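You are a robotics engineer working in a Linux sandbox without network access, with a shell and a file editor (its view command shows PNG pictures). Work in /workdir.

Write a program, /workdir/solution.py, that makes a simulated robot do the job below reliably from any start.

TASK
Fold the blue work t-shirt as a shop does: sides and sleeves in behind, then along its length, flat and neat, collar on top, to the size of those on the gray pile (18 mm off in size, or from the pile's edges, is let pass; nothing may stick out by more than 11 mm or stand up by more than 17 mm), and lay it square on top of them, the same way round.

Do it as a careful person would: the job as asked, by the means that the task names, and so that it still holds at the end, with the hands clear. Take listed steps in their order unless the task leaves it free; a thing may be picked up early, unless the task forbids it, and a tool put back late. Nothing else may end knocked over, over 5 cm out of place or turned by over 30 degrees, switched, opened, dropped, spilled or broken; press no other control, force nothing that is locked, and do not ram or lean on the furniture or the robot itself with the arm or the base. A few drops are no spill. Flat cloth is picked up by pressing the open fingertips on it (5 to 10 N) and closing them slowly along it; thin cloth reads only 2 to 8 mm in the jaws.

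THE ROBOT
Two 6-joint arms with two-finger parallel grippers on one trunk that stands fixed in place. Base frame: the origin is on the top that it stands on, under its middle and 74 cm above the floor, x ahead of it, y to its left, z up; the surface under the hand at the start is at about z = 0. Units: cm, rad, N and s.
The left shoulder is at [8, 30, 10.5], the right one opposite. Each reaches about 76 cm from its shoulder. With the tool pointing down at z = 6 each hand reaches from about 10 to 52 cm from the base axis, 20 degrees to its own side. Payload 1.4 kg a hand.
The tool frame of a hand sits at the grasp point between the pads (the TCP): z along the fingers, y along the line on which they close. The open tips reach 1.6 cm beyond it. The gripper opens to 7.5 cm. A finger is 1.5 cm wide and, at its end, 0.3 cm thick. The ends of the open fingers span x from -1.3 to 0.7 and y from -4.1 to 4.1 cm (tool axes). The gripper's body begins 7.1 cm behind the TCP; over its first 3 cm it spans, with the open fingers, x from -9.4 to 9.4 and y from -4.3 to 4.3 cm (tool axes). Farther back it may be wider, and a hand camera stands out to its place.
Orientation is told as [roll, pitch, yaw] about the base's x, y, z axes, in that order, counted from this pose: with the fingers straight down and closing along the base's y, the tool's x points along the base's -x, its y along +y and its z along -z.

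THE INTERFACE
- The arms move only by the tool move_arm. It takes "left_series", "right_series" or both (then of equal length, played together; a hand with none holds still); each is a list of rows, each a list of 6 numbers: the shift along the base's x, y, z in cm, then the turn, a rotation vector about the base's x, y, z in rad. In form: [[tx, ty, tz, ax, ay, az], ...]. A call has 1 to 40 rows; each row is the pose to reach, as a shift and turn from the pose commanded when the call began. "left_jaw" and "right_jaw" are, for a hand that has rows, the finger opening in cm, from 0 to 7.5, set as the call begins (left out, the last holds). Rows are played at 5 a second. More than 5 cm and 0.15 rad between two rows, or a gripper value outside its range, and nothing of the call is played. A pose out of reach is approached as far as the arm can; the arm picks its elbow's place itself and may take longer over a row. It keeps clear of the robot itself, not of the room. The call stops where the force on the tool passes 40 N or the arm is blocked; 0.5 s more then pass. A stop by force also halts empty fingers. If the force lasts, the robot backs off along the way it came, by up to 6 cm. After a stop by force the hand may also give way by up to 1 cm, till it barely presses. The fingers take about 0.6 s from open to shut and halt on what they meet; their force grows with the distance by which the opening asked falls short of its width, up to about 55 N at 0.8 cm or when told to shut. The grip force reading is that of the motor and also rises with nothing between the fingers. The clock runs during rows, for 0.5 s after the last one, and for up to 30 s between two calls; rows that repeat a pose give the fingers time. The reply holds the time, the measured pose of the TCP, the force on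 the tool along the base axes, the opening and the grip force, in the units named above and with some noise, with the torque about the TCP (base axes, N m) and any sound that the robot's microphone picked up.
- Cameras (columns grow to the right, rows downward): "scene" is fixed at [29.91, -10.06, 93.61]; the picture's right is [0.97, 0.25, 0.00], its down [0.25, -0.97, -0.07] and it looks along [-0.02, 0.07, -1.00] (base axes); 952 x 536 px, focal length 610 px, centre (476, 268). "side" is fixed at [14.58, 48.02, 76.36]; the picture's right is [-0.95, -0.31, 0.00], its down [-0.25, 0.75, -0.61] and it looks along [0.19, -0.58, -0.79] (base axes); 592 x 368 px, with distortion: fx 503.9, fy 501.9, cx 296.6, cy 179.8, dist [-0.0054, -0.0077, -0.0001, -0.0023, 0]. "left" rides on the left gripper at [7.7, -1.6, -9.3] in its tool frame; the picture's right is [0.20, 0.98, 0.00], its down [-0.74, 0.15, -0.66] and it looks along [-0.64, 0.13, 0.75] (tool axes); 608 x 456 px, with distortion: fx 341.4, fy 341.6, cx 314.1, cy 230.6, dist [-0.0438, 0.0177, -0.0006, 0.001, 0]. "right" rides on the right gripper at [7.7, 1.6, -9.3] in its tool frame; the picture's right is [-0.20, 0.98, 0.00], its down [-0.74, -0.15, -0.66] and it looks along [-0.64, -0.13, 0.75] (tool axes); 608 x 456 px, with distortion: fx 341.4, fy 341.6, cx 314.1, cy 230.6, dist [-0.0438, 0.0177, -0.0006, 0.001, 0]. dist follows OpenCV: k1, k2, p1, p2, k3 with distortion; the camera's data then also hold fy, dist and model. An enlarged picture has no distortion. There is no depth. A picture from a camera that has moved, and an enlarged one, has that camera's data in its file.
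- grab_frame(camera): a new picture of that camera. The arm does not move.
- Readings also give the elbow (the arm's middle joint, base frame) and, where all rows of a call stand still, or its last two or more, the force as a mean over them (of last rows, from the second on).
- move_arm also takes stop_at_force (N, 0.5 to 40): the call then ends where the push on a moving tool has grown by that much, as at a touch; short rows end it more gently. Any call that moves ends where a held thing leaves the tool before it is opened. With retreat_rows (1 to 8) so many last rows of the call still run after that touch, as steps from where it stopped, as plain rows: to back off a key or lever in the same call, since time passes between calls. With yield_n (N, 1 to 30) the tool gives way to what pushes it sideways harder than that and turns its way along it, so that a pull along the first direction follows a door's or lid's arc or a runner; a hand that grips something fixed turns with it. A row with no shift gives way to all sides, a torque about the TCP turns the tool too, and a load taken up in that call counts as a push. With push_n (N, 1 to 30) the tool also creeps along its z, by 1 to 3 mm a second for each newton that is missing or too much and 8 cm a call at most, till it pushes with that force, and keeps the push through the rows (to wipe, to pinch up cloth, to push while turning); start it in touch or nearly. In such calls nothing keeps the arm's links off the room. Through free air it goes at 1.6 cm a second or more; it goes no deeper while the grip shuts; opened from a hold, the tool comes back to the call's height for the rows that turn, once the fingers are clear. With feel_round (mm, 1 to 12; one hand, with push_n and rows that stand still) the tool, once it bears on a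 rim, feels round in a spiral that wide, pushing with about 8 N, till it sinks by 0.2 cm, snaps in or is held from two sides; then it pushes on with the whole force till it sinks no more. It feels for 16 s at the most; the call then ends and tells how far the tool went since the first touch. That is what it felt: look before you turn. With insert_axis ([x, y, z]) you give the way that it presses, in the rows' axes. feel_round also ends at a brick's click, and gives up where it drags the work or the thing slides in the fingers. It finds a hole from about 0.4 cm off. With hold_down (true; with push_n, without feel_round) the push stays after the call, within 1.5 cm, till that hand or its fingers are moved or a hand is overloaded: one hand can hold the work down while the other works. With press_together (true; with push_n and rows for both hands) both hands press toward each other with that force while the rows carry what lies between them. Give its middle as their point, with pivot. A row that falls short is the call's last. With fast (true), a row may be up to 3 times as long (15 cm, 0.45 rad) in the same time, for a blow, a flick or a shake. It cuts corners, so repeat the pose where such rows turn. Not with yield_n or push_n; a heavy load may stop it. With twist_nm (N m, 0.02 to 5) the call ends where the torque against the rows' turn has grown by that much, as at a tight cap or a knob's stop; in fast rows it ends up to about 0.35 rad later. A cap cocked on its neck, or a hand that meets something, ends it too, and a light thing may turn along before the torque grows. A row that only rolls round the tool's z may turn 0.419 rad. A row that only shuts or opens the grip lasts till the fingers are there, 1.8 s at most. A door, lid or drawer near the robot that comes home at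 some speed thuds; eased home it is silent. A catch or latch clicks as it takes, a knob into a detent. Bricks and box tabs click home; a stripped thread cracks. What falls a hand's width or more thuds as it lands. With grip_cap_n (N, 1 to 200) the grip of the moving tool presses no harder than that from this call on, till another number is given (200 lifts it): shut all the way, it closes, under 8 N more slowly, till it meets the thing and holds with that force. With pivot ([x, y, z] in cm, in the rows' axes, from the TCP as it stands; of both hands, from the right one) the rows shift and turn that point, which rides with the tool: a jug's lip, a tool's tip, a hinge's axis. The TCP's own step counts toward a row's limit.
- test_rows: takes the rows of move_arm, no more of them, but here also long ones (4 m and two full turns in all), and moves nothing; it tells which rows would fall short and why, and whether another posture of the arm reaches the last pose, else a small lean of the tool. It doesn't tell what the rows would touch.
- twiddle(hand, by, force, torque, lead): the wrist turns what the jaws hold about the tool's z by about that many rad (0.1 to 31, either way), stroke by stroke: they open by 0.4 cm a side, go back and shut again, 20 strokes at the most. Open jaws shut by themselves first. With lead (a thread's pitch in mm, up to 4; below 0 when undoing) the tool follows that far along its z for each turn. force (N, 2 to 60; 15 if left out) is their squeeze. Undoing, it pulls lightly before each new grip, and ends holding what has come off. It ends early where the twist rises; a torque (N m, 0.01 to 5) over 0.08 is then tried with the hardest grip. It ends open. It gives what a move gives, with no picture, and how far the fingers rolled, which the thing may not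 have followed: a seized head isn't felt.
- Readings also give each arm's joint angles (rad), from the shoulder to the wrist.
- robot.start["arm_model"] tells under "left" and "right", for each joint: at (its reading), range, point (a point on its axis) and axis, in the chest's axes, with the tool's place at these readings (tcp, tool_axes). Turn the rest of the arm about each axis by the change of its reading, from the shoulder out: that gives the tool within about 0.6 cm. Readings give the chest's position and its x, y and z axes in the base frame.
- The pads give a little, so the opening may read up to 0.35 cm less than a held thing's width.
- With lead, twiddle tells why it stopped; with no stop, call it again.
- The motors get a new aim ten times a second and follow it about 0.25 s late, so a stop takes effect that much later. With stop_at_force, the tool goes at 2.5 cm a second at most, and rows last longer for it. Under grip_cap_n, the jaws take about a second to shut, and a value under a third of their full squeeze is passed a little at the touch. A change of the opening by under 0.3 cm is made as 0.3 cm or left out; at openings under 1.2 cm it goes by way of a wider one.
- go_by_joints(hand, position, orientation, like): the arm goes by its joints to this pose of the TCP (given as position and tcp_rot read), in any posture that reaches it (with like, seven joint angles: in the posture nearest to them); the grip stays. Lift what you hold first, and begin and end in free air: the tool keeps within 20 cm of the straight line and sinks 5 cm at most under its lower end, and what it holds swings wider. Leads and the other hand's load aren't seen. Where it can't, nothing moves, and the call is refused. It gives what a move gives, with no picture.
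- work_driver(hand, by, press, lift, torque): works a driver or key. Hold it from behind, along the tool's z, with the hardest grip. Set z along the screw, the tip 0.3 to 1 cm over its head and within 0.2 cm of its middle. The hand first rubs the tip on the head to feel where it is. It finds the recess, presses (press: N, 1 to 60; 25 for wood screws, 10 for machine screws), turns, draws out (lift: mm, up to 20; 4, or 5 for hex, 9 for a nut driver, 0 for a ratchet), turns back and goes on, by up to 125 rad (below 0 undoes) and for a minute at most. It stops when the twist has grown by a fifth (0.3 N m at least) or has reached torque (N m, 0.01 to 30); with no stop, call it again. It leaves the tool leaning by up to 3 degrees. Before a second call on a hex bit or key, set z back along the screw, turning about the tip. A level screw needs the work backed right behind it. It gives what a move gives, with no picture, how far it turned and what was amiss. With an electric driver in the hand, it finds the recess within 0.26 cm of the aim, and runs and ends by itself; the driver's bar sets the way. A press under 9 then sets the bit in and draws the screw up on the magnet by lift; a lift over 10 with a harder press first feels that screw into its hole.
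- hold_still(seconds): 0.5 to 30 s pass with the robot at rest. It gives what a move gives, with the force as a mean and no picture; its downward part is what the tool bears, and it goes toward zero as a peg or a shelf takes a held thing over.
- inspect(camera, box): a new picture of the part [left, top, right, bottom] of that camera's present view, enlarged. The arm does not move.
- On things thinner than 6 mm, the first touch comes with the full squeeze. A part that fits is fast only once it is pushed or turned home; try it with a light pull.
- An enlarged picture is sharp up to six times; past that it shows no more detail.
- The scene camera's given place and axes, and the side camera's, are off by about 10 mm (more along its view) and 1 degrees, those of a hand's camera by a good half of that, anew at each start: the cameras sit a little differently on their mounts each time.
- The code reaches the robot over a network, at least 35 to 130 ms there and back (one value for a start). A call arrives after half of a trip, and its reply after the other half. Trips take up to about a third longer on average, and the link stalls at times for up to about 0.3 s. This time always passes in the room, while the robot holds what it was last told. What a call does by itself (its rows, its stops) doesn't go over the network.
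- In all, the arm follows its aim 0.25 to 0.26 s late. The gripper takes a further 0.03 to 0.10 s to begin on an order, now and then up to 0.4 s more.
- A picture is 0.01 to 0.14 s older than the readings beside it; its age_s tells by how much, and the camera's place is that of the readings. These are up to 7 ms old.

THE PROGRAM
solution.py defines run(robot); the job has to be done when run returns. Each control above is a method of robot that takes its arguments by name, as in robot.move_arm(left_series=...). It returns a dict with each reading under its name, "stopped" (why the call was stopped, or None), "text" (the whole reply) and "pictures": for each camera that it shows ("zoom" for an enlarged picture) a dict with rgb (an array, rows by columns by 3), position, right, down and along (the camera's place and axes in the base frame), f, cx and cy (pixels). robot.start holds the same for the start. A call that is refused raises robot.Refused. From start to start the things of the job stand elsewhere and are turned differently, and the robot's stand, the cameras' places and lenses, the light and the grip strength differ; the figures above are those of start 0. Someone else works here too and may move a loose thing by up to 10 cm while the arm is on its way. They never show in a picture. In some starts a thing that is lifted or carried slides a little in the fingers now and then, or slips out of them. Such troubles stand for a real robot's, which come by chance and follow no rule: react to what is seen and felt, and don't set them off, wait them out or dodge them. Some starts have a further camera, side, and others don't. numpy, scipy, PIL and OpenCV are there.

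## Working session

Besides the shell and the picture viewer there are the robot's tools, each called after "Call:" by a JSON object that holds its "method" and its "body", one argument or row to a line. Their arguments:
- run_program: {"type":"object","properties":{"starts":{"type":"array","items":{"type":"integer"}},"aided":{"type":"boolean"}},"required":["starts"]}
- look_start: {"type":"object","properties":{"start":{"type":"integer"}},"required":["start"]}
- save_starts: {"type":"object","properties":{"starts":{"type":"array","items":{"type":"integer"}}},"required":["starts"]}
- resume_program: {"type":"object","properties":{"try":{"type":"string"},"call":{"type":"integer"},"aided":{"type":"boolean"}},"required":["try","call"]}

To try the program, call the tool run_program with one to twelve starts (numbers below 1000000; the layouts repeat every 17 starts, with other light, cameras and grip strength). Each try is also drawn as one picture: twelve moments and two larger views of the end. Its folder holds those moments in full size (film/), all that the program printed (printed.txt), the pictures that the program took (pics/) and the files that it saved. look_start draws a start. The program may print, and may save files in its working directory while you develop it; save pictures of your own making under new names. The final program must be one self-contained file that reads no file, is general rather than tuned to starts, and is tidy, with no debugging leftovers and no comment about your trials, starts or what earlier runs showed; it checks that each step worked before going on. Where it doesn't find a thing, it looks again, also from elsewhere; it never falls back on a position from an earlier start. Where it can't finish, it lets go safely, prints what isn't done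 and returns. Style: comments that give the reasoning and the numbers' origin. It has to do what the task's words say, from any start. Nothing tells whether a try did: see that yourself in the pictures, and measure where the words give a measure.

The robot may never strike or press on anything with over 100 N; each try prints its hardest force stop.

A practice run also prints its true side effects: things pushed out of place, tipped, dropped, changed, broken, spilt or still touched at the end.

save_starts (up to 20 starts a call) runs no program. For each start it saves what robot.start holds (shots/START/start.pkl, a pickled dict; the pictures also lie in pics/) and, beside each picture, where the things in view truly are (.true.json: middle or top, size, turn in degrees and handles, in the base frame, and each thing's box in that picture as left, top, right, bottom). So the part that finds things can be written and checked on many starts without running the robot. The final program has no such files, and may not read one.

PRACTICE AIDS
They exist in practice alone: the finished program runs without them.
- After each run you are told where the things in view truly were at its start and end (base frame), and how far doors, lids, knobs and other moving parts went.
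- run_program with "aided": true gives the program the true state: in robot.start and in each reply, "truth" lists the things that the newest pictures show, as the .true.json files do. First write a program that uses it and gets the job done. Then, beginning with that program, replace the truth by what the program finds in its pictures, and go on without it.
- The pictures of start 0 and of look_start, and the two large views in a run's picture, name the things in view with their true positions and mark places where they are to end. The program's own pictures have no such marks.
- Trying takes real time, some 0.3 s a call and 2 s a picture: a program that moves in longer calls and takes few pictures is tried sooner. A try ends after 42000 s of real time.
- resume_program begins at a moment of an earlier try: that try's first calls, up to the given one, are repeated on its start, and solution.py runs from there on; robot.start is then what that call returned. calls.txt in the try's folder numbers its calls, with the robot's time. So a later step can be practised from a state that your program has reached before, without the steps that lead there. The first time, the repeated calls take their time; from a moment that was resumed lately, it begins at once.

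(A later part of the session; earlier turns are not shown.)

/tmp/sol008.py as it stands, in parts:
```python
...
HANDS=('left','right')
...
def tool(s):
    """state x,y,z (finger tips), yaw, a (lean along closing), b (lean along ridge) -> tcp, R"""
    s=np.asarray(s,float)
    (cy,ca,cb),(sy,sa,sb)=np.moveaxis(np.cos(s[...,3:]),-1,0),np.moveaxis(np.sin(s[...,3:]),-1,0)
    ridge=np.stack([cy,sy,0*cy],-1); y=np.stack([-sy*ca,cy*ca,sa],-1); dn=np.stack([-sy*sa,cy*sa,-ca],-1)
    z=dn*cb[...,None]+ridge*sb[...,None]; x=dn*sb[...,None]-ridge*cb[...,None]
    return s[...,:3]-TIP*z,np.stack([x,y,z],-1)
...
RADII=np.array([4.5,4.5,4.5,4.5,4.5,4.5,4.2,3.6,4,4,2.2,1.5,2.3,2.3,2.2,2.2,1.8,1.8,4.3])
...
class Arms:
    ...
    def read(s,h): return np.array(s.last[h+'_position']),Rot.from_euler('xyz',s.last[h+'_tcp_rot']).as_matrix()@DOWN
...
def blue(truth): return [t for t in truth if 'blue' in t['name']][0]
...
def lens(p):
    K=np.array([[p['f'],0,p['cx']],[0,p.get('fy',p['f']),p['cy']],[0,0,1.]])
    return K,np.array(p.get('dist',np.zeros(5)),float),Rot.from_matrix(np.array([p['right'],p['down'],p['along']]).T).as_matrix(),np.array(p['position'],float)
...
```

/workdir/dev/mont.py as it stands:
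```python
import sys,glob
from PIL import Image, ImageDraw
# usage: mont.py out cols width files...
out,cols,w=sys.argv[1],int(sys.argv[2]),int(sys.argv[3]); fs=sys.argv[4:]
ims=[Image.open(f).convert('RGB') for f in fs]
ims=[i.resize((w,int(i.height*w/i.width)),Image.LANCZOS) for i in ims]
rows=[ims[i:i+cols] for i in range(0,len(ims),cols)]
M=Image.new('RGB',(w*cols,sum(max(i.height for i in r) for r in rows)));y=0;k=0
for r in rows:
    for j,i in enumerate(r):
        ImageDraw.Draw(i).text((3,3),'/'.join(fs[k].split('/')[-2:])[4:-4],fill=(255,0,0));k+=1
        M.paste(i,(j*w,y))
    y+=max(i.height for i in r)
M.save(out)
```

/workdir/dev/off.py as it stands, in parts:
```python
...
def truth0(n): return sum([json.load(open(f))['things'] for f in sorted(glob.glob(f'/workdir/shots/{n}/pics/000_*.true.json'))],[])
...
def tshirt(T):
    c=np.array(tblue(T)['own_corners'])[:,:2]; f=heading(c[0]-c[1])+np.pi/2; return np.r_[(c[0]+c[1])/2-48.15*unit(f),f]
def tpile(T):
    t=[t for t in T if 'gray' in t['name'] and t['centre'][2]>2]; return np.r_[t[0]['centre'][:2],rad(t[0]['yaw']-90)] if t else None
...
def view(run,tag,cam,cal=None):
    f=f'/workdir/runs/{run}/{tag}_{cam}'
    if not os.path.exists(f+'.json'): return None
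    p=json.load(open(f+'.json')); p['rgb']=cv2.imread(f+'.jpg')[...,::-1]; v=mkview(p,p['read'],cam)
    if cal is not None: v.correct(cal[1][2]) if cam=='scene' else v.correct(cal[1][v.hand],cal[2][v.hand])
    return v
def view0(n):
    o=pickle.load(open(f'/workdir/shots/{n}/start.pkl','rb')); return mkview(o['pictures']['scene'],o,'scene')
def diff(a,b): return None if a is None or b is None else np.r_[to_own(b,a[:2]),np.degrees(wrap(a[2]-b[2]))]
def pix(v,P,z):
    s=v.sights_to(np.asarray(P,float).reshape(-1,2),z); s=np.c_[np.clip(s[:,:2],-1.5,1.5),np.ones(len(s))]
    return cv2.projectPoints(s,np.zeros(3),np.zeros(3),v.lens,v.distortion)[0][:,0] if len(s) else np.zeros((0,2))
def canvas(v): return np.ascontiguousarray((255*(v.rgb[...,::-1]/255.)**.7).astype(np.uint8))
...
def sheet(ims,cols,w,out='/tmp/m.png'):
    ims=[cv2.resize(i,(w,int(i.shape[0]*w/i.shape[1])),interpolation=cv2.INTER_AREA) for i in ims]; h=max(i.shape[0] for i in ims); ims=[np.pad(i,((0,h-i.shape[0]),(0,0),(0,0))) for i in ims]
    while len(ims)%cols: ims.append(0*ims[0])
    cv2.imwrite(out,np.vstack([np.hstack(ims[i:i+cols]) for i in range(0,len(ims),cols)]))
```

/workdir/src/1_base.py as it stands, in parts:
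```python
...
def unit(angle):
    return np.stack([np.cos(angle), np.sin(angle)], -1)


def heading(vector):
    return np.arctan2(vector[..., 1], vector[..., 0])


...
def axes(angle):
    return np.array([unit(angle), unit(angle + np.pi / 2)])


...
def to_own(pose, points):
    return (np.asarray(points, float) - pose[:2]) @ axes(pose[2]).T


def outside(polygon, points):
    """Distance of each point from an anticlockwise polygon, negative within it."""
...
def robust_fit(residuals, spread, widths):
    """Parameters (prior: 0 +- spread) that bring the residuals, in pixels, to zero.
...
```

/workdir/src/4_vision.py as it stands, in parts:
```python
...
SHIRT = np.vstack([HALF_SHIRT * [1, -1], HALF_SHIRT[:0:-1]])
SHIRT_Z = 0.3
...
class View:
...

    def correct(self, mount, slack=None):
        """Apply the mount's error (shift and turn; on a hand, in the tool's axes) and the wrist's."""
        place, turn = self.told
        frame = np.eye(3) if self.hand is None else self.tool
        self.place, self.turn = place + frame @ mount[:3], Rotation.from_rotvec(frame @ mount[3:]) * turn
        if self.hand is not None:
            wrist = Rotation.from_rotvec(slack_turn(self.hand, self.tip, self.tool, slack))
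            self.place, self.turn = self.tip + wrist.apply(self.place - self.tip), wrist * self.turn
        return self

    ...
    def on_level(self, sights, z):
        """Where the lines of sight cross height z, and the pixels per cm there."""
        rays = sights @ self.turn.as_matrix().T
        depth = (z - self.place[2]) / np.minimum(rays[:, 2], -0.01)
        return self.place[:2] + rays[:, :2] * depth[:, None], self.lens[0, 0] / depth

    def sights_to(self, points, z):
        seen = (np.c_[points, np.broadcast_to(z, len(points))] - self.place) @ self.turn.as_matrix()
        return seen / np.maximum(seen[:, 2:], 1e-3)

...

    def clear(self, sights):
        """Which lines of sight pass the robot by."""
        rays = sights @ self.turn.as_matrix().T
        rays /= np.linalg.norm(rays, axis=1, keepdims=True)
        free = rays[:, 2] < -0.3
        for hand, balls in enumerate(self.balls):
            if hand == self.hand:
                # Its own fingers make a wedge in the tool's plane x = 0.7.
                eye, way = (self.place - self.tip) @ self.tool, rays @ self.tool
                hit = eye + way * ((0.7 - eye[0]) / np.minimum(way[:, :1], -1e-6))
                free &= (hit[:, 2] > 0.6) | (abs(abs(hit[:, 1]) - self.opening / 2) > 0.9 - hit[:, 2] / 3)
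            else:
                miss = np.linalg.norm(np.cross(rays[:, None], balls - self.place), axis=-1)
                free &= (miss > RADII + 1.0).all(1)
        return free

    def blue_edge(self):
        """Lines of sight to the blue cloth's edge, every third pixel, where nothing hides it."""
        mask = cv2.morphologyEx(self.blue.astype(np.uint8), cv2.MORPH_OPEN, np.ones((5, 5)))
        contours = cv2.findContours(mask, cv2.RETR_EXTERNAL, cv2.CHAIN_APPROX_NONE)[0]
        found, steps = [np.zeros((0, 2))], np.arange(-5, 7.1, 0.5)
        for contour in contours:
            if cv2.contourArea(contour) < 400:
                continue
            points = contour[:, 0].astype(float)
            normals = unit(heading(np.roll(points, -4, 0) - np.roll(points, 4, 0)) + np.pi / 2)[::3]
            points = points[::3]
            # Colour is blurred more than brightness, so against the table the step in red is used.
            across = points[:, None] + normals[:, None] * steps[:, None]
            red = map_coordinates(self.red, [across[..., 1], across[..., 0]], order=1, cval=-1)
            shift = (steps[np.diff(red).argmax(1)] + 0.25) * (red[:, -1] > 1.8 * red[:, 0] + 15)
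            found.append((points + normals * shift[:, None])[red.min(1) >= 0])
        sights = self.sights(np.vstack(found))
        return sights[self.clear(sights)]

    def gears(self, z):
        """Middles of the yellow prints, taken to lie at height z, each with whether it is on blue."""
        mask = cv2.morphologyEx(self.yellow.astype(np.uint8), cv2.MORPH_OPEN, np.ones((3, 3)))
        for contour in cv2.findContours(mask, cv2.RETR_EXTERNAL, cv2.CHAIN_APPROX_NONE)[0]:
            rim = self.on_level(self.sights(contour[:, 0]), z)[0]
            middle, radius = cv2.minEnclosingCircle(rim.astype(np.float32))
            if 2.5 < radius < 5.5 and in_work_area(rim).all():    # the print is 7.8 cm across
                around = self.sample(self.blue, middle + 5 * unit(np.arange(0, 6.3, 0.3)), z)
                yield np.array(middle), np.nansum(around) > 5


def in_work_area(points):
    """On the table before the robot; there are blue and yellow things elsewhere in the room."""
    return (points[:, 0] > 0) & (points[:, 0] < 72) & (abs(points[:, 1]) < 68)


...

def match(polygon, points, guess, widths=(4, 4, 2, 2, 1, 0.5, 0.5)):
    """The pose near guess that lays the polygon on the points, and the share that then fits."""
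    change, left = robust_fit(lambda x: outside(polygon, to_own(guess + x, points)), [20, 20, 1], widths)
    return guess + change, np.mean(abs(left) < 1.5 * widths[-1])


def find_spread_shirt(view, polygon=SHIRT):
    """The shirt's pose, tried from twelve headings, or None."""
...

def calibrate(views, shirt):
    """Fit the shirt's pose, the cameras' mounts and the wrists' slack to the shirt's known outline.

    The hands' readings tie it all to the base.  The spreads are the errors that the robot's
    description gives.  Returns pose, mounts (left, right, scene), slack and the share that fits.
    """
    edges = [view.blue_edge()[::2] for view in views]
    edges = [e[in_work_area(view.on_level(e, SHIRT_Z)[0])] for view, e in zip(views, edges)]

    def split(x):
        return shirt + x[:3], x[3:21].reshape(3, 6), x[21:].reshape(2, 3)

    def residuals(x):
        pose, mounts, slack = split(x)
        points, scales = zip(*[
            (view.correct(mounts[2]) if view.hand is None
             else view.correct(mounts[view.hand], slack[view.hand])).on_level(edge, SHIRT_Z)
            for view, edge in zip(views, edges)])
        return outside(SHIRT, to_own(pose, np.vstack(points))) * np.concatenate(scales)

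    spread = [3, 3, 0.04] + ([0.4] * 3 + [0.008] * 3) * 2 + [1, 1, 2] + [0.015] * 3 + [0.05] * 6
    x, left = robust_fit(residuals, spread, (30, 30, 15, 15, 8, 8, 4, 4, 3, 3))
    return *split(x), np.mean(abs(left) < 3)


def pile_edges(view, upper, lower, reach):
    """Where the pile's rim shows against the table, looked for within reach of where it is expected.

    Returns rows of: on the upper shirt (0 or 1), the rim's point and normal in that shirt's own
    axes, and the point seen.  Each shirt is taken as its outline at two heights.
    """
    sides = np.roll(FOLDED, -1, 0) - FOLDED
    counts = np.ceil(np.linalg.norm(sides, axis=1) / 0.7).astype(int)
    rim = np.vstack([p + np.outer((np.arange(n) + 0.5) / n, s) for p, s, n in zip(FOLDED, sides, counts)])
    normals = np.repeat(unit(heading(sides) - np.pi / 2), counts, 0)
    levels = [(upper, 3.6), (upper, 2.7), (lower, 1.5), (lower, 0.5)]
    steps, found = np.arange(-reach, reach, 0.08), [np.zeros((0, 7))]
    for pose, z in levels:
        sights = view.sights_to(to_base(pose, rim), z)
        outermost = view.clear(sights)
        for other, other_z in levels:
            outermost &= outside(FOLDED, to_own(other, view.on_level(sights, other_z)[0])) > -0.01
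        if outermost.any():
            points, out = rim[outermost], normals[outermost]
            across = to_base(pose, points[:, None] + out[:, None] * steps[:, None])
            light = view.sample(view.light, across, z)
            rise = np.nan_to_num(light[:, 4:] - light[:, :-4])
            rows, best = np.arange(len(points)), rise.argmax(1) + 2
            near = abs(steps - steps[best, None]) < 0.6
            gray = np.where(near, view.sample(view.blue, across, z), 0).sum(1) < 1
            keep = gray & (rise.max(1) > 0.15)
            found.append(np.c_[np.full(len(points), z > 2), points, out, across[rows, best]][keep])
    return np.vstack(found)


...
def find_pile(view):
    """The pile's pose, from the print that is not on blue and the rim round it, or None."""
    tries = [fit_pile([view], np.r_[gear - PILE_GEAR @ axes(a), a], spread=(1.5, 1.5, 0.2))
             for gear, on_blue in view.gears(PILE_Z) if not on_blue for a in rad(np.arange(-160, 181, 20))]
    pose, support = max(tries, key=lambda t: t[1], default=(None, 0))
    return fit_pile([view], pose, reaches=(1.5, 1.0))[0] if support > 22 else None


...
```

View /tmp/m.png

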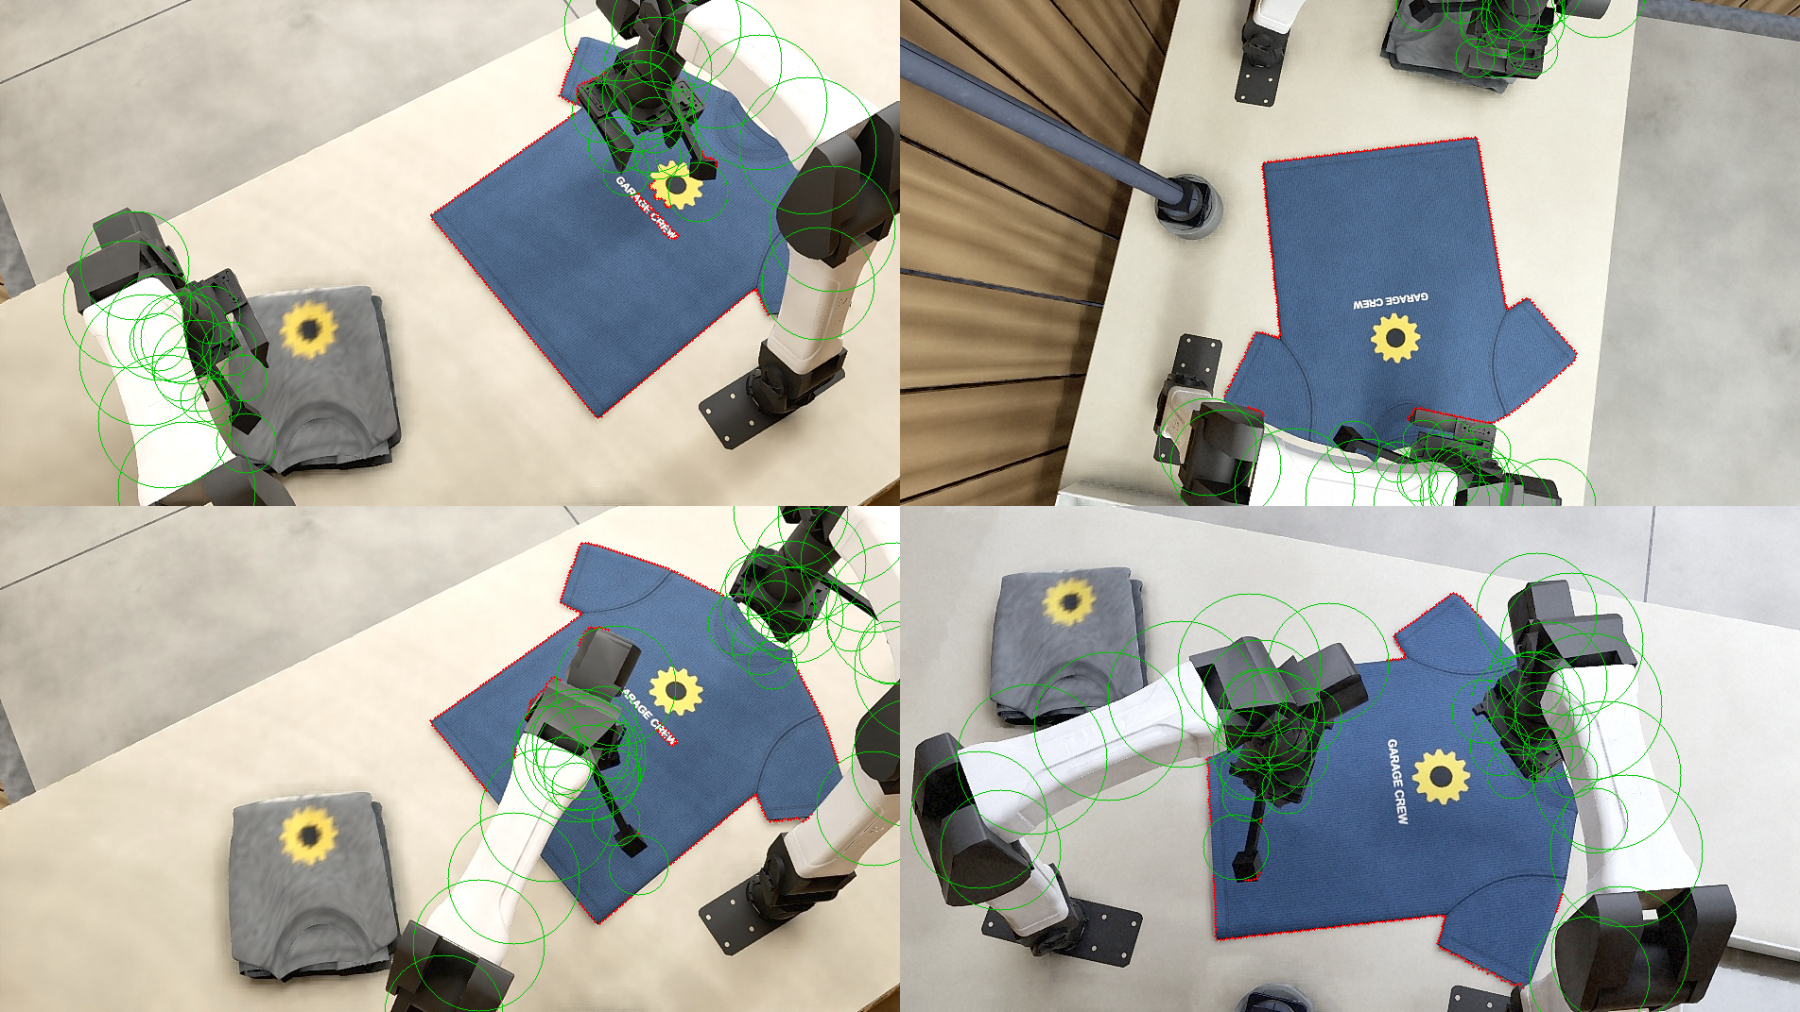

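```bash
cd /workdir; grep -h "^ERR" runs/008_start*/log.txt | cut -c1-120 | head -24; cat > /tmp/t3.py <<'EOF'
exec(open('/workdir/dev/off.py').read())
ims=[]
for n in (0,1,2,3,6,7,8,10,11,14,15,16):
    for h in HANDS:
        V=[view(f'008_start{n}',t,h) for t in 'wv']; v=V[0]
        P=v.tip+v.tool@[0.7,0,0]; q=pix(v,P[:2],P[2])[0]
        if n<3: print(n,h,(v.place-v.tip)@v.tool,q,v.lens[:2].ravel())
        im=np.maximum(*[canvas(w) for w in V]); x,y=q.astype(int); cv2.circle(im,(x,y),1,(0,0,255),-1); ims.append(im[y-50:y+70,x-60:x+60])
sheet(ims,8,200)
EOF
timeout 100 python3 /tmp/t3.py
```

```text
ERR left [ 0.2  -0.03 -0.08] [1.18 0.38 1.39] [-0.37 -0.03  0.31] 0.9940119760479041
ERR right [-0.05 -0.17  0.08] [0.29 1.91 1.32] [ 0.31 -0.08 -0.33] 0.989010989010989
ERR left [ 0.35 -0.19 -0.13] [ 2.13 -3.49 -0.59] [-0.59 -0.38  0.53] 0.9888888888888889
ERR right [-0.08 -0.42  0.04] [ 0.15 -0.42 -0.54] [ 0.73 -0.23 -0.18] 0.9812206572769953
ERR left [-0.09  0.02 -0.06] [ 1.08  2.29 -4.72] [0.17 0.02 0.23] 0.6270270270270271
ERR right [ 0.18 -0.2  -0.06] [-1.52  2.82  0.42] [ 0.13 -0.47  0.25] 0.5501355013550135
ERR left [-0.1   0.06 -0.12] [0.6  5.46 0.26] [0.12 0.11 0.51] 0.935672514619883
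ERR right [ 0.02  0.29 -0.  ] [ 1.55 -3.28 -2.14] [-0.49  0.17  0.03] 0.9849246231155779
ERR left [ 0.19 -0.04 -0.05] [-0.31  0.21  1.92] [-0.33 -0.08  0.2 ] 0.8547486033519553
ERR right [-0.11  0.21 -0.2 ] [-1.52  0.65  1.82] [-0.26  0.35  0.78] 0.8653846153846154
ERR left [-0.17  0.15  0.01] [ 1.44  1.46 -1.21] [ 0.36  0.18 -0.07] 0.9615384615384616
ERR right [-0.02  0.37 -0.14] [ 0.32 -2.29 -3.29] [-0.51  0.4   0.55] 0.8737864077669902
ERR left [-0.21 -0.12 -0.09] [-1.12 -1.3  -0.79] [ 0.33 -0.33  0.34] 0.95
ERR right [-0.13 -0.21 -0.12] [-3.12  4.68 -0.46] [ 0.38 -0.03  0.51] 0.9014778325123153
ERR left [ 0.1   0.04 -0.04] [ 2.45  2.31 -0.07] [-0.15  0.11  0.19] 0.884393063583815
ERR right [ 0.08  0.28 -0.05] [-1.58 -3.77 -1.91] [-0.49  0.19  0.17] 0.6666666666666666
ERR left [ 0.35 -0.44 -0.06] [-1.7  -2.73 -1.25] [-0.28 -0.85  0.49] 0.9841269841269841
ERR right [-0.09  0.1  -0.11] [ 1.4  -0.21 -0.09] [-0.18  0.14  0.45] 0.9704433497536946
ERR left [-0.25  0.09 -0.06] [ 0.86  3.72 -0.56] [0.49 0.21 0.09] 1.0
ERR right [0.15 0.04 0.02] [1.68 0.86 1.9 ] [-0.06 -0.22 -0.06] 0.9742268041237113
ERR left [ 0.05  0.08 -0.01] [ 1.25  1.3  -1.83] [-0.05  0.15  0.03] 0.9825581395348837
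ERR right [-0.13  0.03 -0.06] [-0.68 -0.    3.4 ] [0.1  0.24 0.22] 0.9894179894179894
ERR left [-0.21  0.31  0.03] [-1.05  1.86 -2.74] [ 0.5   0.44 -0.13] 0.9491525423728814
ERR right [-0.04 -0.01 -0.11] [ 2.19  1.68 -0.67] [0.07 0.08 0.46] 0.9747474747474747
0 left [  7.79  -1.58 -11.08] [317.48 183.42] [341.4   0.  314.1   0.  341.6 230.6]
0 right [  7.8    1.49 -10.98] [314.25 184.22] [341.4   0.  314.1   0.  341.6 230.6]
1 left [  7.64  -1.55 -11.13] [317.63 179.73] [341.4   0.  314.1   0.  341.6 230.6]
1 right [  7.76   1.58 -10.95] [310.45 184.32] [341.4   0.  314.1   0.  341.6 230.6]
2 left [  7.85  -1.62 -11.12] [317.78 184.44] [341.4   0.  314.1   0.  341.6 230.6]
2 right [  7.75   1.59 -10.97] [311.15 183.91] [341.4   0.  314.1   0.  341.6 230.6]
```

View /tmp/m.png

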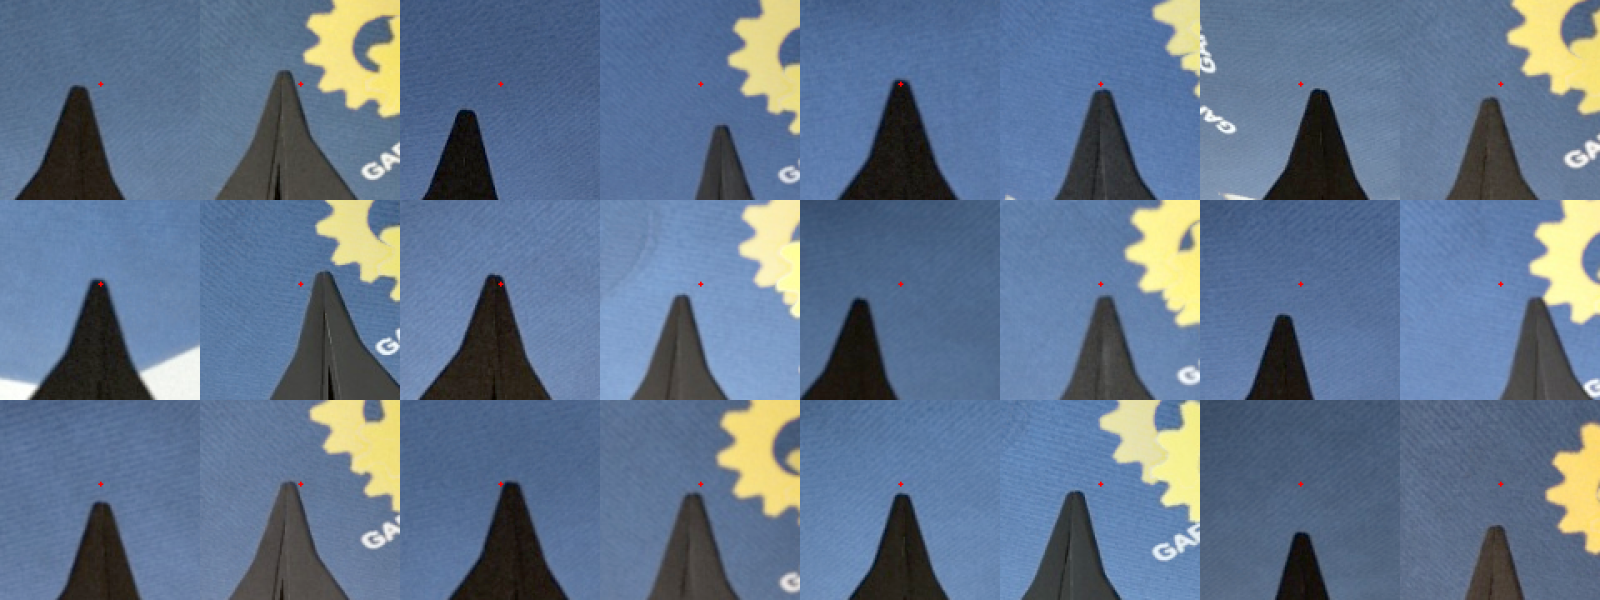

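```bash
cd /workdir; python3 - <<'EOF'
import re
s=open('src/4_vision.py').read()
a=s.index('    def blue_edge(self):'); b=s.index('    def gears(self, z):')
s=s[:a]+'''    def blue_edge(self, on_table=True):
        """Lines of sight to the blue cloth's edge, every third pixel, where nothing hides it.

        on_table leaves out the stretches that have anything but the bright table beyond them.
        """
        mask = cv2.morphologyEx(self.blue.astype(np.uint8), cv2.MORPH_OPEN, np.ones((3, 3)))
        mask = cv2.morphologyEx(mask, cv2.MORPH_CLOSE, np.ones((7, 7)))
        contours = cv2.findContours(mask, cv2.RETR_EXTERNAL, cv2.CHAIN_APPROX_NONE)[0]
        found, steps = [np.zeros((0, 2))], np.arange(-5, 7.1, 0.5)
        for contour in contours:
            if cv2.contourArea(contour) < 400:
                continue
            points = contour[:, 0].astype(float)
            normals = unit(heading(np.roll(points, -4, 0) - np.roll(points, 4, 0)) + np.pi / 2)[::3]
            points = points[::3]

            def across(image, offsets):
                at = points[:, None] + normals[:, None] * offsets[:, None]
                return map_coordinates(image.astype(np.float32), [at[..., 1], at[..., 0]], order=1, cval=-1)

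            # Colour is blurred more than brightness, so against the table the step in red is used.
            red = across(self.red, steps)
            bright = red[:, -1] > 1.8 * red[:, 0] + 15
            shift = (steps[np.diff(red).argmax(1)] + 0.25) * bright
            printed = (across(self.blue | self.yellow, np.arange(6, 20, 2)) > 0.5).sum(1) > 1
            keep = (red.min(1) >= 0) & ~printed & (bright | (not on_table))
            found.append((points + normals * shift[:, None])[keep])
        sights = self.sights(np.vstack(found))
        return sights[self.clear(sights, 0 if on_table else 2)]

    def fingertips(self):
        """Line of sight to the hand's own shut fingertips, if they show against the cloth."""
        rows, columns = np.mgrid[-10:26, -20:21]
        wedge = (rows > 0) & (abs(columns) < 4.5 + 0.33 * rows)
        left, top = np.int32(self.lens[:2, 2] - [65, 95])    # they are some 45 px above the centre
        window = ~(self.blue | self.yellow)[top:top + 130, left:left + 130]
        fit = cv2.matchTemplate(window.astype(np.float32), wedge.astype(np.float32), cv2.TM_SQDIFF)
        misfit, _, (column, row), _ = cv2.minMaxLoc(fit)
        return self.sights([[left + column + 20, top + row + 10]] if misfit < 0.12 * wedge.size else [])

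'''+s[b:]
s=s.replace('''    def clear(self, sights):
        """Which lines of sight pass the robot by."""''','''    def clear(self, sights, room=2):
        """Which lines of sight pass the robot by, with so many cm of room."""''').replace("(miss > RADII + 1.0)","(miss > RADII + room)")
s=s.replace("widths=(4, 4, 2, 2, 1, 0.5, 0.5)","widths=(4, 4, 2, 2, 1, 0.7, 0.7)")
a=s.index('def calibrate('); b=s.index('def pile_edges(')
s=s[:a]+'''def calibrate(views, shirt, ss=(3, 3, 0.04), sh=0.25):
    """Fit the shirt's pose, the cameras' mounts and the wrists' slack to the shirt's known outline.

    The fingertips, which the hands' cameras see and the readings place, tie it all to the base.
    The spreads are the errors that the robot's description gives.  Returns pose, mounts (left,
    right, scene), slack and the share of the outline that fits.
    """
    edges = [view.blue_edge()[::2] for view in views]
    edges = [e[in_work_area(view.on_level(e, SHIRT_Z)[0])] for view, e in zip(views, edges)]
    tips = [(view, sight) for view in views if view.hand is not None for sight in view.fingertips()]

    def split(x):
        return shirt + x[:3], x[3:21].reshape(3, 6), x[21:27].reshape(2, 3)

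    def residuals(x):
        pose, mounts, slack = split(x)
        for view in views:
            view.correct(mounts, slack)
        points, scales = zip(*[view.on_level(edge, SHIRT_Z) for view, edge in zip(views, edges)])
        points = [p if view.hand is None else p + x[27:].reshape(2, 2)[view.hand] for view, p in zip(views, points)]
        misses = [(view.sights_to([(p := view.tip + view.tool @ [0.4, 0, 0])[:2]], p[2])[0] - sight)[:2] * 341
                  for view, sight in tips]
        return np.r_[outside(SHIRT, to_own(pose, np.vstack(points))) * np.concatenate(scales),
                     np.repeat(misses, 6)]

    spread = list(ss) + ([0.4] * 3 + [0.008] * 3) * 2 + [1, 1, 2] + [0.015] * 3 + [0.05] * 6 + [sh] * 4
    x, left = robust_fit(residuals, spread, (40, 40, 20, 15, 8, 8, 4, 4, 3, 3))
    return *split(x), np.mean(abs(left) < 3), x[27:], len(tips)


'''+s[b:]
s=s.replace('''    def correct(self, mount, slack=None):''','''    def correct(self, mounts, slack):''').replace('''        frame = np.eye(3) if self.hand is None else self.tool
''','''        frame, mount = (np.eye(3), mounts[2]) if self.hand is None else (self.tool, mounts[self.hand])
''').replace("self.tip, self.tool, slack))","self.tip, self.tool, slack[self.hand]))")
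open('src/4_vision.py','w').write(s)
s=open('dev/off.py').read()
s=s.replace("v.correct(cal[1][2]) if cam=='scene' else v.correct(cal[1][v.hand],cal[2][v.hand])","v.correct(cal[1],cal[2])")
open('dev/off.py','w').write(s)
EOF
cat > /tmp/t1.py <<'EOF'
exec(open('/workdir/dev/off.py').read())
print(*[f'{n}{diff(find_spread_shirt(view0(n)),tshirt(truth0(n)))}' for n in range(20)])
CAL={}
for n in (0,1,2,3,6,7,8,10,11,14,15,16):
    r=f'008_start{n}'; V=[view0(n),view(r,'w','scene')]+[view(r,t,h) for t in 'wv' for h in HANDS]; t=time.process_time(); T=tshirt(V[1].truth)
    s=find_spread_shirt(V[1]); t1=time.process_time(); c0=calibrate(V,T,(.01,.01,.001),.5); c=CAL[n]=calibrate(V,s); t2=time.process_time(); p=find_pile(V[1])
    print(n,'true shift',c0[4],np.degrees(c0[2]).ravel().round(1),'%.2f'%c0[3],c0[5])
    print('   ',diff(c[0],T),'slack',np.degrees(c[2]).ravel().round(1),'%.2f'%c[3],c[4],'pile',diff(p,tpile(truth0(n))),'cpu %.1f %.1f %.1f'%(t1-t,t2-t1,time.process_time()-t2))
pickle.dump(CAL,open('/tmp/cal.pkl','wb'))
EOF
timeout 400 python3 /tmp/t1.py
```

```text
0[1.26 1.02 0.01] 1[-0.48  0.73  0.23] 2[ 0.37  1.53 -0.08] 3[ 0.35  0.62 -0.18] 4[-0.05  1.4   0.96] 5[ 2.59 -0.63 -0.06] 6[-1.88 -2.12  0.3 ] 7[-2.26  0.89  0.03] 8[-0.76  0.78  0.26] 9[ 0.08  0.71 -0.35] 10[-0.12  1.31 -1.25] 11[ 0.54 -2.06 -0.1 ] 12[1.73 0.96 0.39] 13[-1.56  0.67  1.05] 14[-0.5   0.81  1.1 ] 15[-1.03 -0.57 -0.41] 16[ 0.05 -0.29 -0.56] 17[ 1.91 -0.52  0.15] 18[ 0.39 -0.88 -1.04] 19[ 3.13 -0.87 -0.31]
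0 true shift [ 0.2  -0.51  0.29 -0.28] [0.3 1.  1.7 0.5 1.7 1.2] 0.95 4
    [0.73 0.15 0.16] slack [0.3 1.4 1.4 0.5 1.7 0.9] 0.97 [-0.07 -0.03  0.05  0.04] pile [-1.1   0.92 -0.3 ] cpu 0.1 1.9 0.9
1 true shift [ 0.35 -0.61  0.1  -0.27] [ 0.9 -2.2 -0.6  0.4 -0.6 -0.6] 0.87 4
    [ 1.   -0.07  0.32] slack [ 0.9 -1.6 -0.9  0.6 -0.7 -1.5] 0.89 [-0.05 -0.08  0.05  0.04] pile [-0.9   1.25 -0.23] cpu 0.1 2.0 0.8
2 true shift [0.27 0.   0.15 0.43] [ 2.1  3.1 -0.1 -0.9 -2.3  0.6] 0.84 4
    [-0.41  0.65 -0.04] slack [ 1.9  3.   0.1 -1.2 -3.8 -1.2] 0.92 [-0.01 -0.16 -0.02  0.17] pile [-0.95 -0.44 -0.4 ] cpu 0.1 2.0 0.9
3 true shift [-0.03 -0.86  0.12  0.21] [-1.8 -2.5 -0.2  1.2 -0.5  0.3] 0.84 4
    [ 0.39 -0.12 -0.25] slack [-1.5 -2.9  0.2  1.8 -0.7  0.3] 0.84 [-0.03 -0.28 -0.    0.28] pile [ 0.08  0.59 -0.53] cpu 0.1 1.9 0.8
6 true shift [-0.08  0.59  0.28 -0.21] [ 0.5  4.8 -1.1  1.7  0.5  2.2] 0.93 4
    [-0.52  0.14 -0.07] slack [ 0.5  4.7 -1.2  1.4  0.8  2.6] 0.95 [-0.06  0.15  0.1  -0.15] pile [-0.19 -0.69 -0.81] cpu 0.1 1.9 1.0
7 true shift [-0.02  0.09  0.07 -0.17] [ 1.6  1.6 -1.9 -1.  -0.2  3.6] 0.97 4
    [-0.04  0.04 -0.03] slack [ 1.6  1.6 -1.9 -1.1 -0.3  3.5] 0.97 [-0.02  0.04  0.01 -0.08] pile [-0.57 -0.01 -0.88] cpu 0.1 2.1 0.9
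8 true shift [-0.14  0.49 -0.22  0.05] [-1.   1.5 -2.7  1.7  0.7 -1.3] 0.92 4
    [-0.64 -0.24  0.21] slack [-1.   1.3 -2.9  1.2  0.6 -0. ] 0.89 [-0.01  0.05 -0.02 -0.04] pile [-0.71 -0.41  0.04] cpu 0.2 2.0 0.9
10 true shift [-0.37  0.64  0.25 -0.33] [ 0.8  2.2 -4.8 -1.7  2.6  0.3] 0.95 3
    [-0.38  0.46 -1.46] slack [ 0.9  2.5 -3.8 -2.1  2.4  1.7] 0.92 [-0.03  0.24  0.01 -0.23] pile [ 1.17  0.02 -2.03] cpu 0.1 1.8 0.9
11 true shift [-0.27  0.48  0.06  0.25] [-0.3  4.3  0.9  1.5 -3.3 -2.1] 0.93 4
    [-0.71 -0.13 -0.49] slack [-0.1  3.5  1.5  1.3 -3.6 -1.4] 0.88 [-0.04  0.07  0.05 -0.03] pile [ 0.41 -0.57 -0.37] cpu 0.1 1.8 0.8
14 true shift [-0.   -0.28 -0.07  0.2 ] [ 0.   0.5  1.3 -1.   1.8  1.6] 0.89 4
    [ 0.14 -0.46  0.73] slack [-0.   0.5  0.7 -0.5  1.6  0.7] 0.89 [-0.02 -0.11 -0.02  0.08] pile [-0.84  0.38  1.71] cpu 0.1 1.9 0.9
15 true shift [-0.05  0.46  0.08  0.51] [ 1.7  1.6 -1.5  0.1 -2.3 -2.8] 0.97 4
    [-0.71  0.52 -0.92] slack [ 1.7  1.6 -0.6 -0.2 -2.1 -1.8] 0.97 [ 0.02 -0.   -0.01  0.  ] pile [ 0.41 -0.87 -1.14] cpu 0.1 2.1 0.7
16 true shift [-0.38 -0.26  0.16 -0.39] [-0.6 -1.6 -0.8 -2.8  3.9 -0.5] 0.94 4
    [ 0.33  0.06 -0.89] slack [-0.6 -1.5 -0.1 -3.   3.5  0.3] 0.94 [-0.07  0.02  0.06 -0.03] pile [ 0.7  -0.2  -2.11] cpu 0.1 2.0 0.8
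```

```bash
cd /workdir; cat > /tmp/t4.py <<'EOF'
exec(open('/workdir/dev/off.py').read())
for n in (0,1,2,3,6,7,8,10,11,14,15,16):
  for i,h in enumerate(HANDS):
    r=f'008_start{n}'; V=[view(r,t,h) for t in 'wv']; T=tshirt(view(r,'w','scene').truth)
    E=[v.blue_edge() for v in V]; E=[e[in_work_area(v.on_level(e,.3)[0])] for v,e in zip(V,E)]; tips=[(v,s) for v in V for s in v.fingertips()]
    def res(x):
        out=[]
        for k,(v,e) in enumerate(zip(V,E)):
            d=x[6:12]+(2*k-1)*x[12:18]; v.correct([x[:6]]*3,[d[3:]]*2); P,s=v.on_level(e,.3-d[2]); out.append(outside(SHIRT,to_own(T,P+d[:2]@axes(heading(v.tip[:2]-FEET[i]))))*s)
        for v,s in tips:
            p=v.tip+v.tool@[.4,0,0]; out.append(np.repeat((v.sights_to([p[:2]],p[2])[0]-s)[:2]*341,6))
        return np.concatenate(out)
    x,l=robust_fit(res,[.4]*3+[.008]*3+[.4]*3+[.05]*3+[.1]*3+[.02]*3,(40,40,20,15,8,8,4,4,2,2,2))
    print(n,h[0],'mount',x[:3],'shift',x[6:9],'rot',np.degrees(x[9:12]).round(1),'half diff',x[12:15],np.degrees(x[15:]).round(1),'%.2f'%np.mean(abs(l)<2),[len(e) for e in E])
EOF
timeout 400 python3 /tmp/t4.py; python3 dev/mont.py /tmp/m.png 4 450 runs/008_start{1,3}/{w,v}_{left,right}.jpg
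```

```text
0 l mount [-0.29  0.16  0.24] shift [ 0.24 -0.09 -0.2 ] rot [0.9 0.7 1.7] half diff [ 0.05 -0.01 -0.02] [ 0.1 -0.3  0. ] 0.94 [161, 150]
0 r mount [ 0.26  0.13 -0.27] shift [ 0.05 -0.15  0.27] rot [-0.1  1.6  1.2] half diff [-0.   -0.07  0.03] [0.  0.4 0.3] 0.92 [149, 179]
1 l mount [-0.43  0.02  0.4 ] shift [ 0.35 -0.5  -0.38] rot [ 1.8 -3.4 -0.5] half diff [ 0.11 -0.01 -0.01] [ 0.3 -0.4  0.2] 0.92 [163, 160]
1 r mount [ 0.7  -0.26 -0.16] shift [-0.23 -0.33  0.17] rot [ 0.2 -0.3 -0.7] half diff [ 0.03 -0.06  0.02] [-0.2 -0.1  0.1] 0.96 [150, 178]
2 l mount [-0.18  0.03  0.13] shift [ 0.14  0.11 -0.01] rot [ 2.5  2.8 -0. ] half diff [ 0.03 -0.03 -0.04] [ 0.  -0.2 -0. ] 0.92 [163, 156]
2 r mount [-0.27  0.01  0.61] shift [ 0.32  0.62 -0.26] rot [-1.1 -4.6 -1.1] half diff [-0.01  0.07 -0.04] [0.2 0.1 0. ] 0.91 [151, 154]
3 l mount [-0.21 -0.38  0.27] shift [ 0.66 -0.77 -0.01] rot [-1.4 -3.2 -1.3] half diff [ 0.01 -0.08 -0.1 ] [-0.5  0.6 -0. ] 0.92 [201, 235]
3 r mount [-0.18  0.29  0.27] shift [ 0.05  0.17 -0.22] rot [ 1.4 -0.2  0. ] half diff [ 0.   -0.01 -0.01] [-0.2 -0.  -0. ] 0.99 [154, 183]
6 l mount [ 0.01  0.01 -0.03] shift [-0.65  0.39 -0.35] rot [ 0.7  4.2 -0.7] half diff [ 0.01 -0.01 -0.01] [ 0.  -0.2  0.1] 0.90 [200, 119]
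6 r mount [-0.21 -0.19 -0.14] shift [ 0.19 -0.02 -0.02] rot [1.8 0.8 1.9] half diff [ 0.01 -0.02  0.  ] [-0.3  0.1  0. ] 0.94 [153, 174]
7 l mount [-0.21  0.15 -0.05] shift [ 0.01  0.22 -0.05] rot [ 1.2  1.5 -1.9] half diff [-0.02 -0.01 -0.02] [-0.1  0.1  0. ] 0.90 [207, 159]
7 r mount [0.03 0.49 0.11] shift [-0.01 -0.09 -0.06] rot [-0.9 -0.3  3.4] half diff [-0.01 -0.01 -0.01] [0.  0.3 0.1] 0.99 [149, 163]
8 l mount [0.47 0.52 0.03] shift [-0.26  0.34  0.24] rot [-1.3  1.8 -2.8] half diff [ 0.02 -0.02 -0.03] [0.1 0.1 0.2] 0.92 [162, 155]
8 r mount [0.04 0.01 0.34] shift [ 0.01 -0.03 -0.27] rot [ 2.3  1.1 -0.8] half diff [-0.02  0.02 -0.03] [-0.   0.7  0.1] 0.99 [154, 167]
10 l mount [0.57 0.27 0.05] shift [-0.53  0.46 -0.07] rot [ 0.7  2.1 -4.9] half diff [-0.06  0.01 -0.02] [-0.3  0.   0.2] 0.91 [165, 160]
10 r mount [ 0.19 -0.42  0.23] shift [ 0.24 -0.26 -0.12] rot [-1.4  2.6  0.2] half diff [ 0.02  0.01 -0.01] [-0.   0.1  0.1] 0.97 [146, 182]
11 l mount [ 0.04 -0.07  0.25] shift [-0.21  0.23 -0.24] rot [0.1 5.9 0.7] half diff [ 0.    0.01 -0.01] [ 0.3 -0.  -0.1] 0.93 [147, 142]
11 r mount [-0.33  0.37 -0.  ] shift [0.06 0.33 0.08] rot [ 1.4 -3.6 -2.1] half diff [-0.    0.02 -0.01] [0.1 0.2 0.1] 0.98 [153, 179]
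14 l mount [-0.27 -0.19  0.12] shift [ 0.21  0.04 -0.02] rot [-0.2  0.3  1.5] half diff [ 0.04 -0.01 -0.02] [-0.1  0.1  0.3] 0.94 [163, 158]
14 r mount [-0.48  0.16  0.62] shift [ 0.15  0.1  -0.63] rot [-1.1  0.5  1.8] half diff [-0.02  0.05 -0.05] [-0.1  0.3  0.2] 0.95 [151, 179]
15 l mount [ 0.33 -0.13 -0.02] shift [-0.14  0.38  0.22] rot [ 2.   1.6 -1.5] half diff [-0.02 -0.   -0.02] [-0.3  0.   0.2] 0.98 [162, 159]
15 r mount [-0.4   0.55  0.62] shift [ 0.4   0.37 -0.29] rot [ 0.4 -2.6 -3. ] half diff [-0.02  0.03 -0.02] [0.1 0.  0. ] 0.97 [152, 183]
16 l mount [ 0.38 -0.19  0.23] shift [-0.06 -0.27 -0.22] rot [-1.1 -1.5 -0.9] half diff [-0.05  0.04  0.02] [-0.1  0.4  0.1] 0.93 [174, 170]
16 r mount [0.31 0.27 0.44] shift [ 0.06 -0.5  -0.16] rot [-3.   4.2 -0.5] half diff [-0.01  0.01 -0.01] [-0.3  0.4  0.1] 0.96 [141, 154]
```

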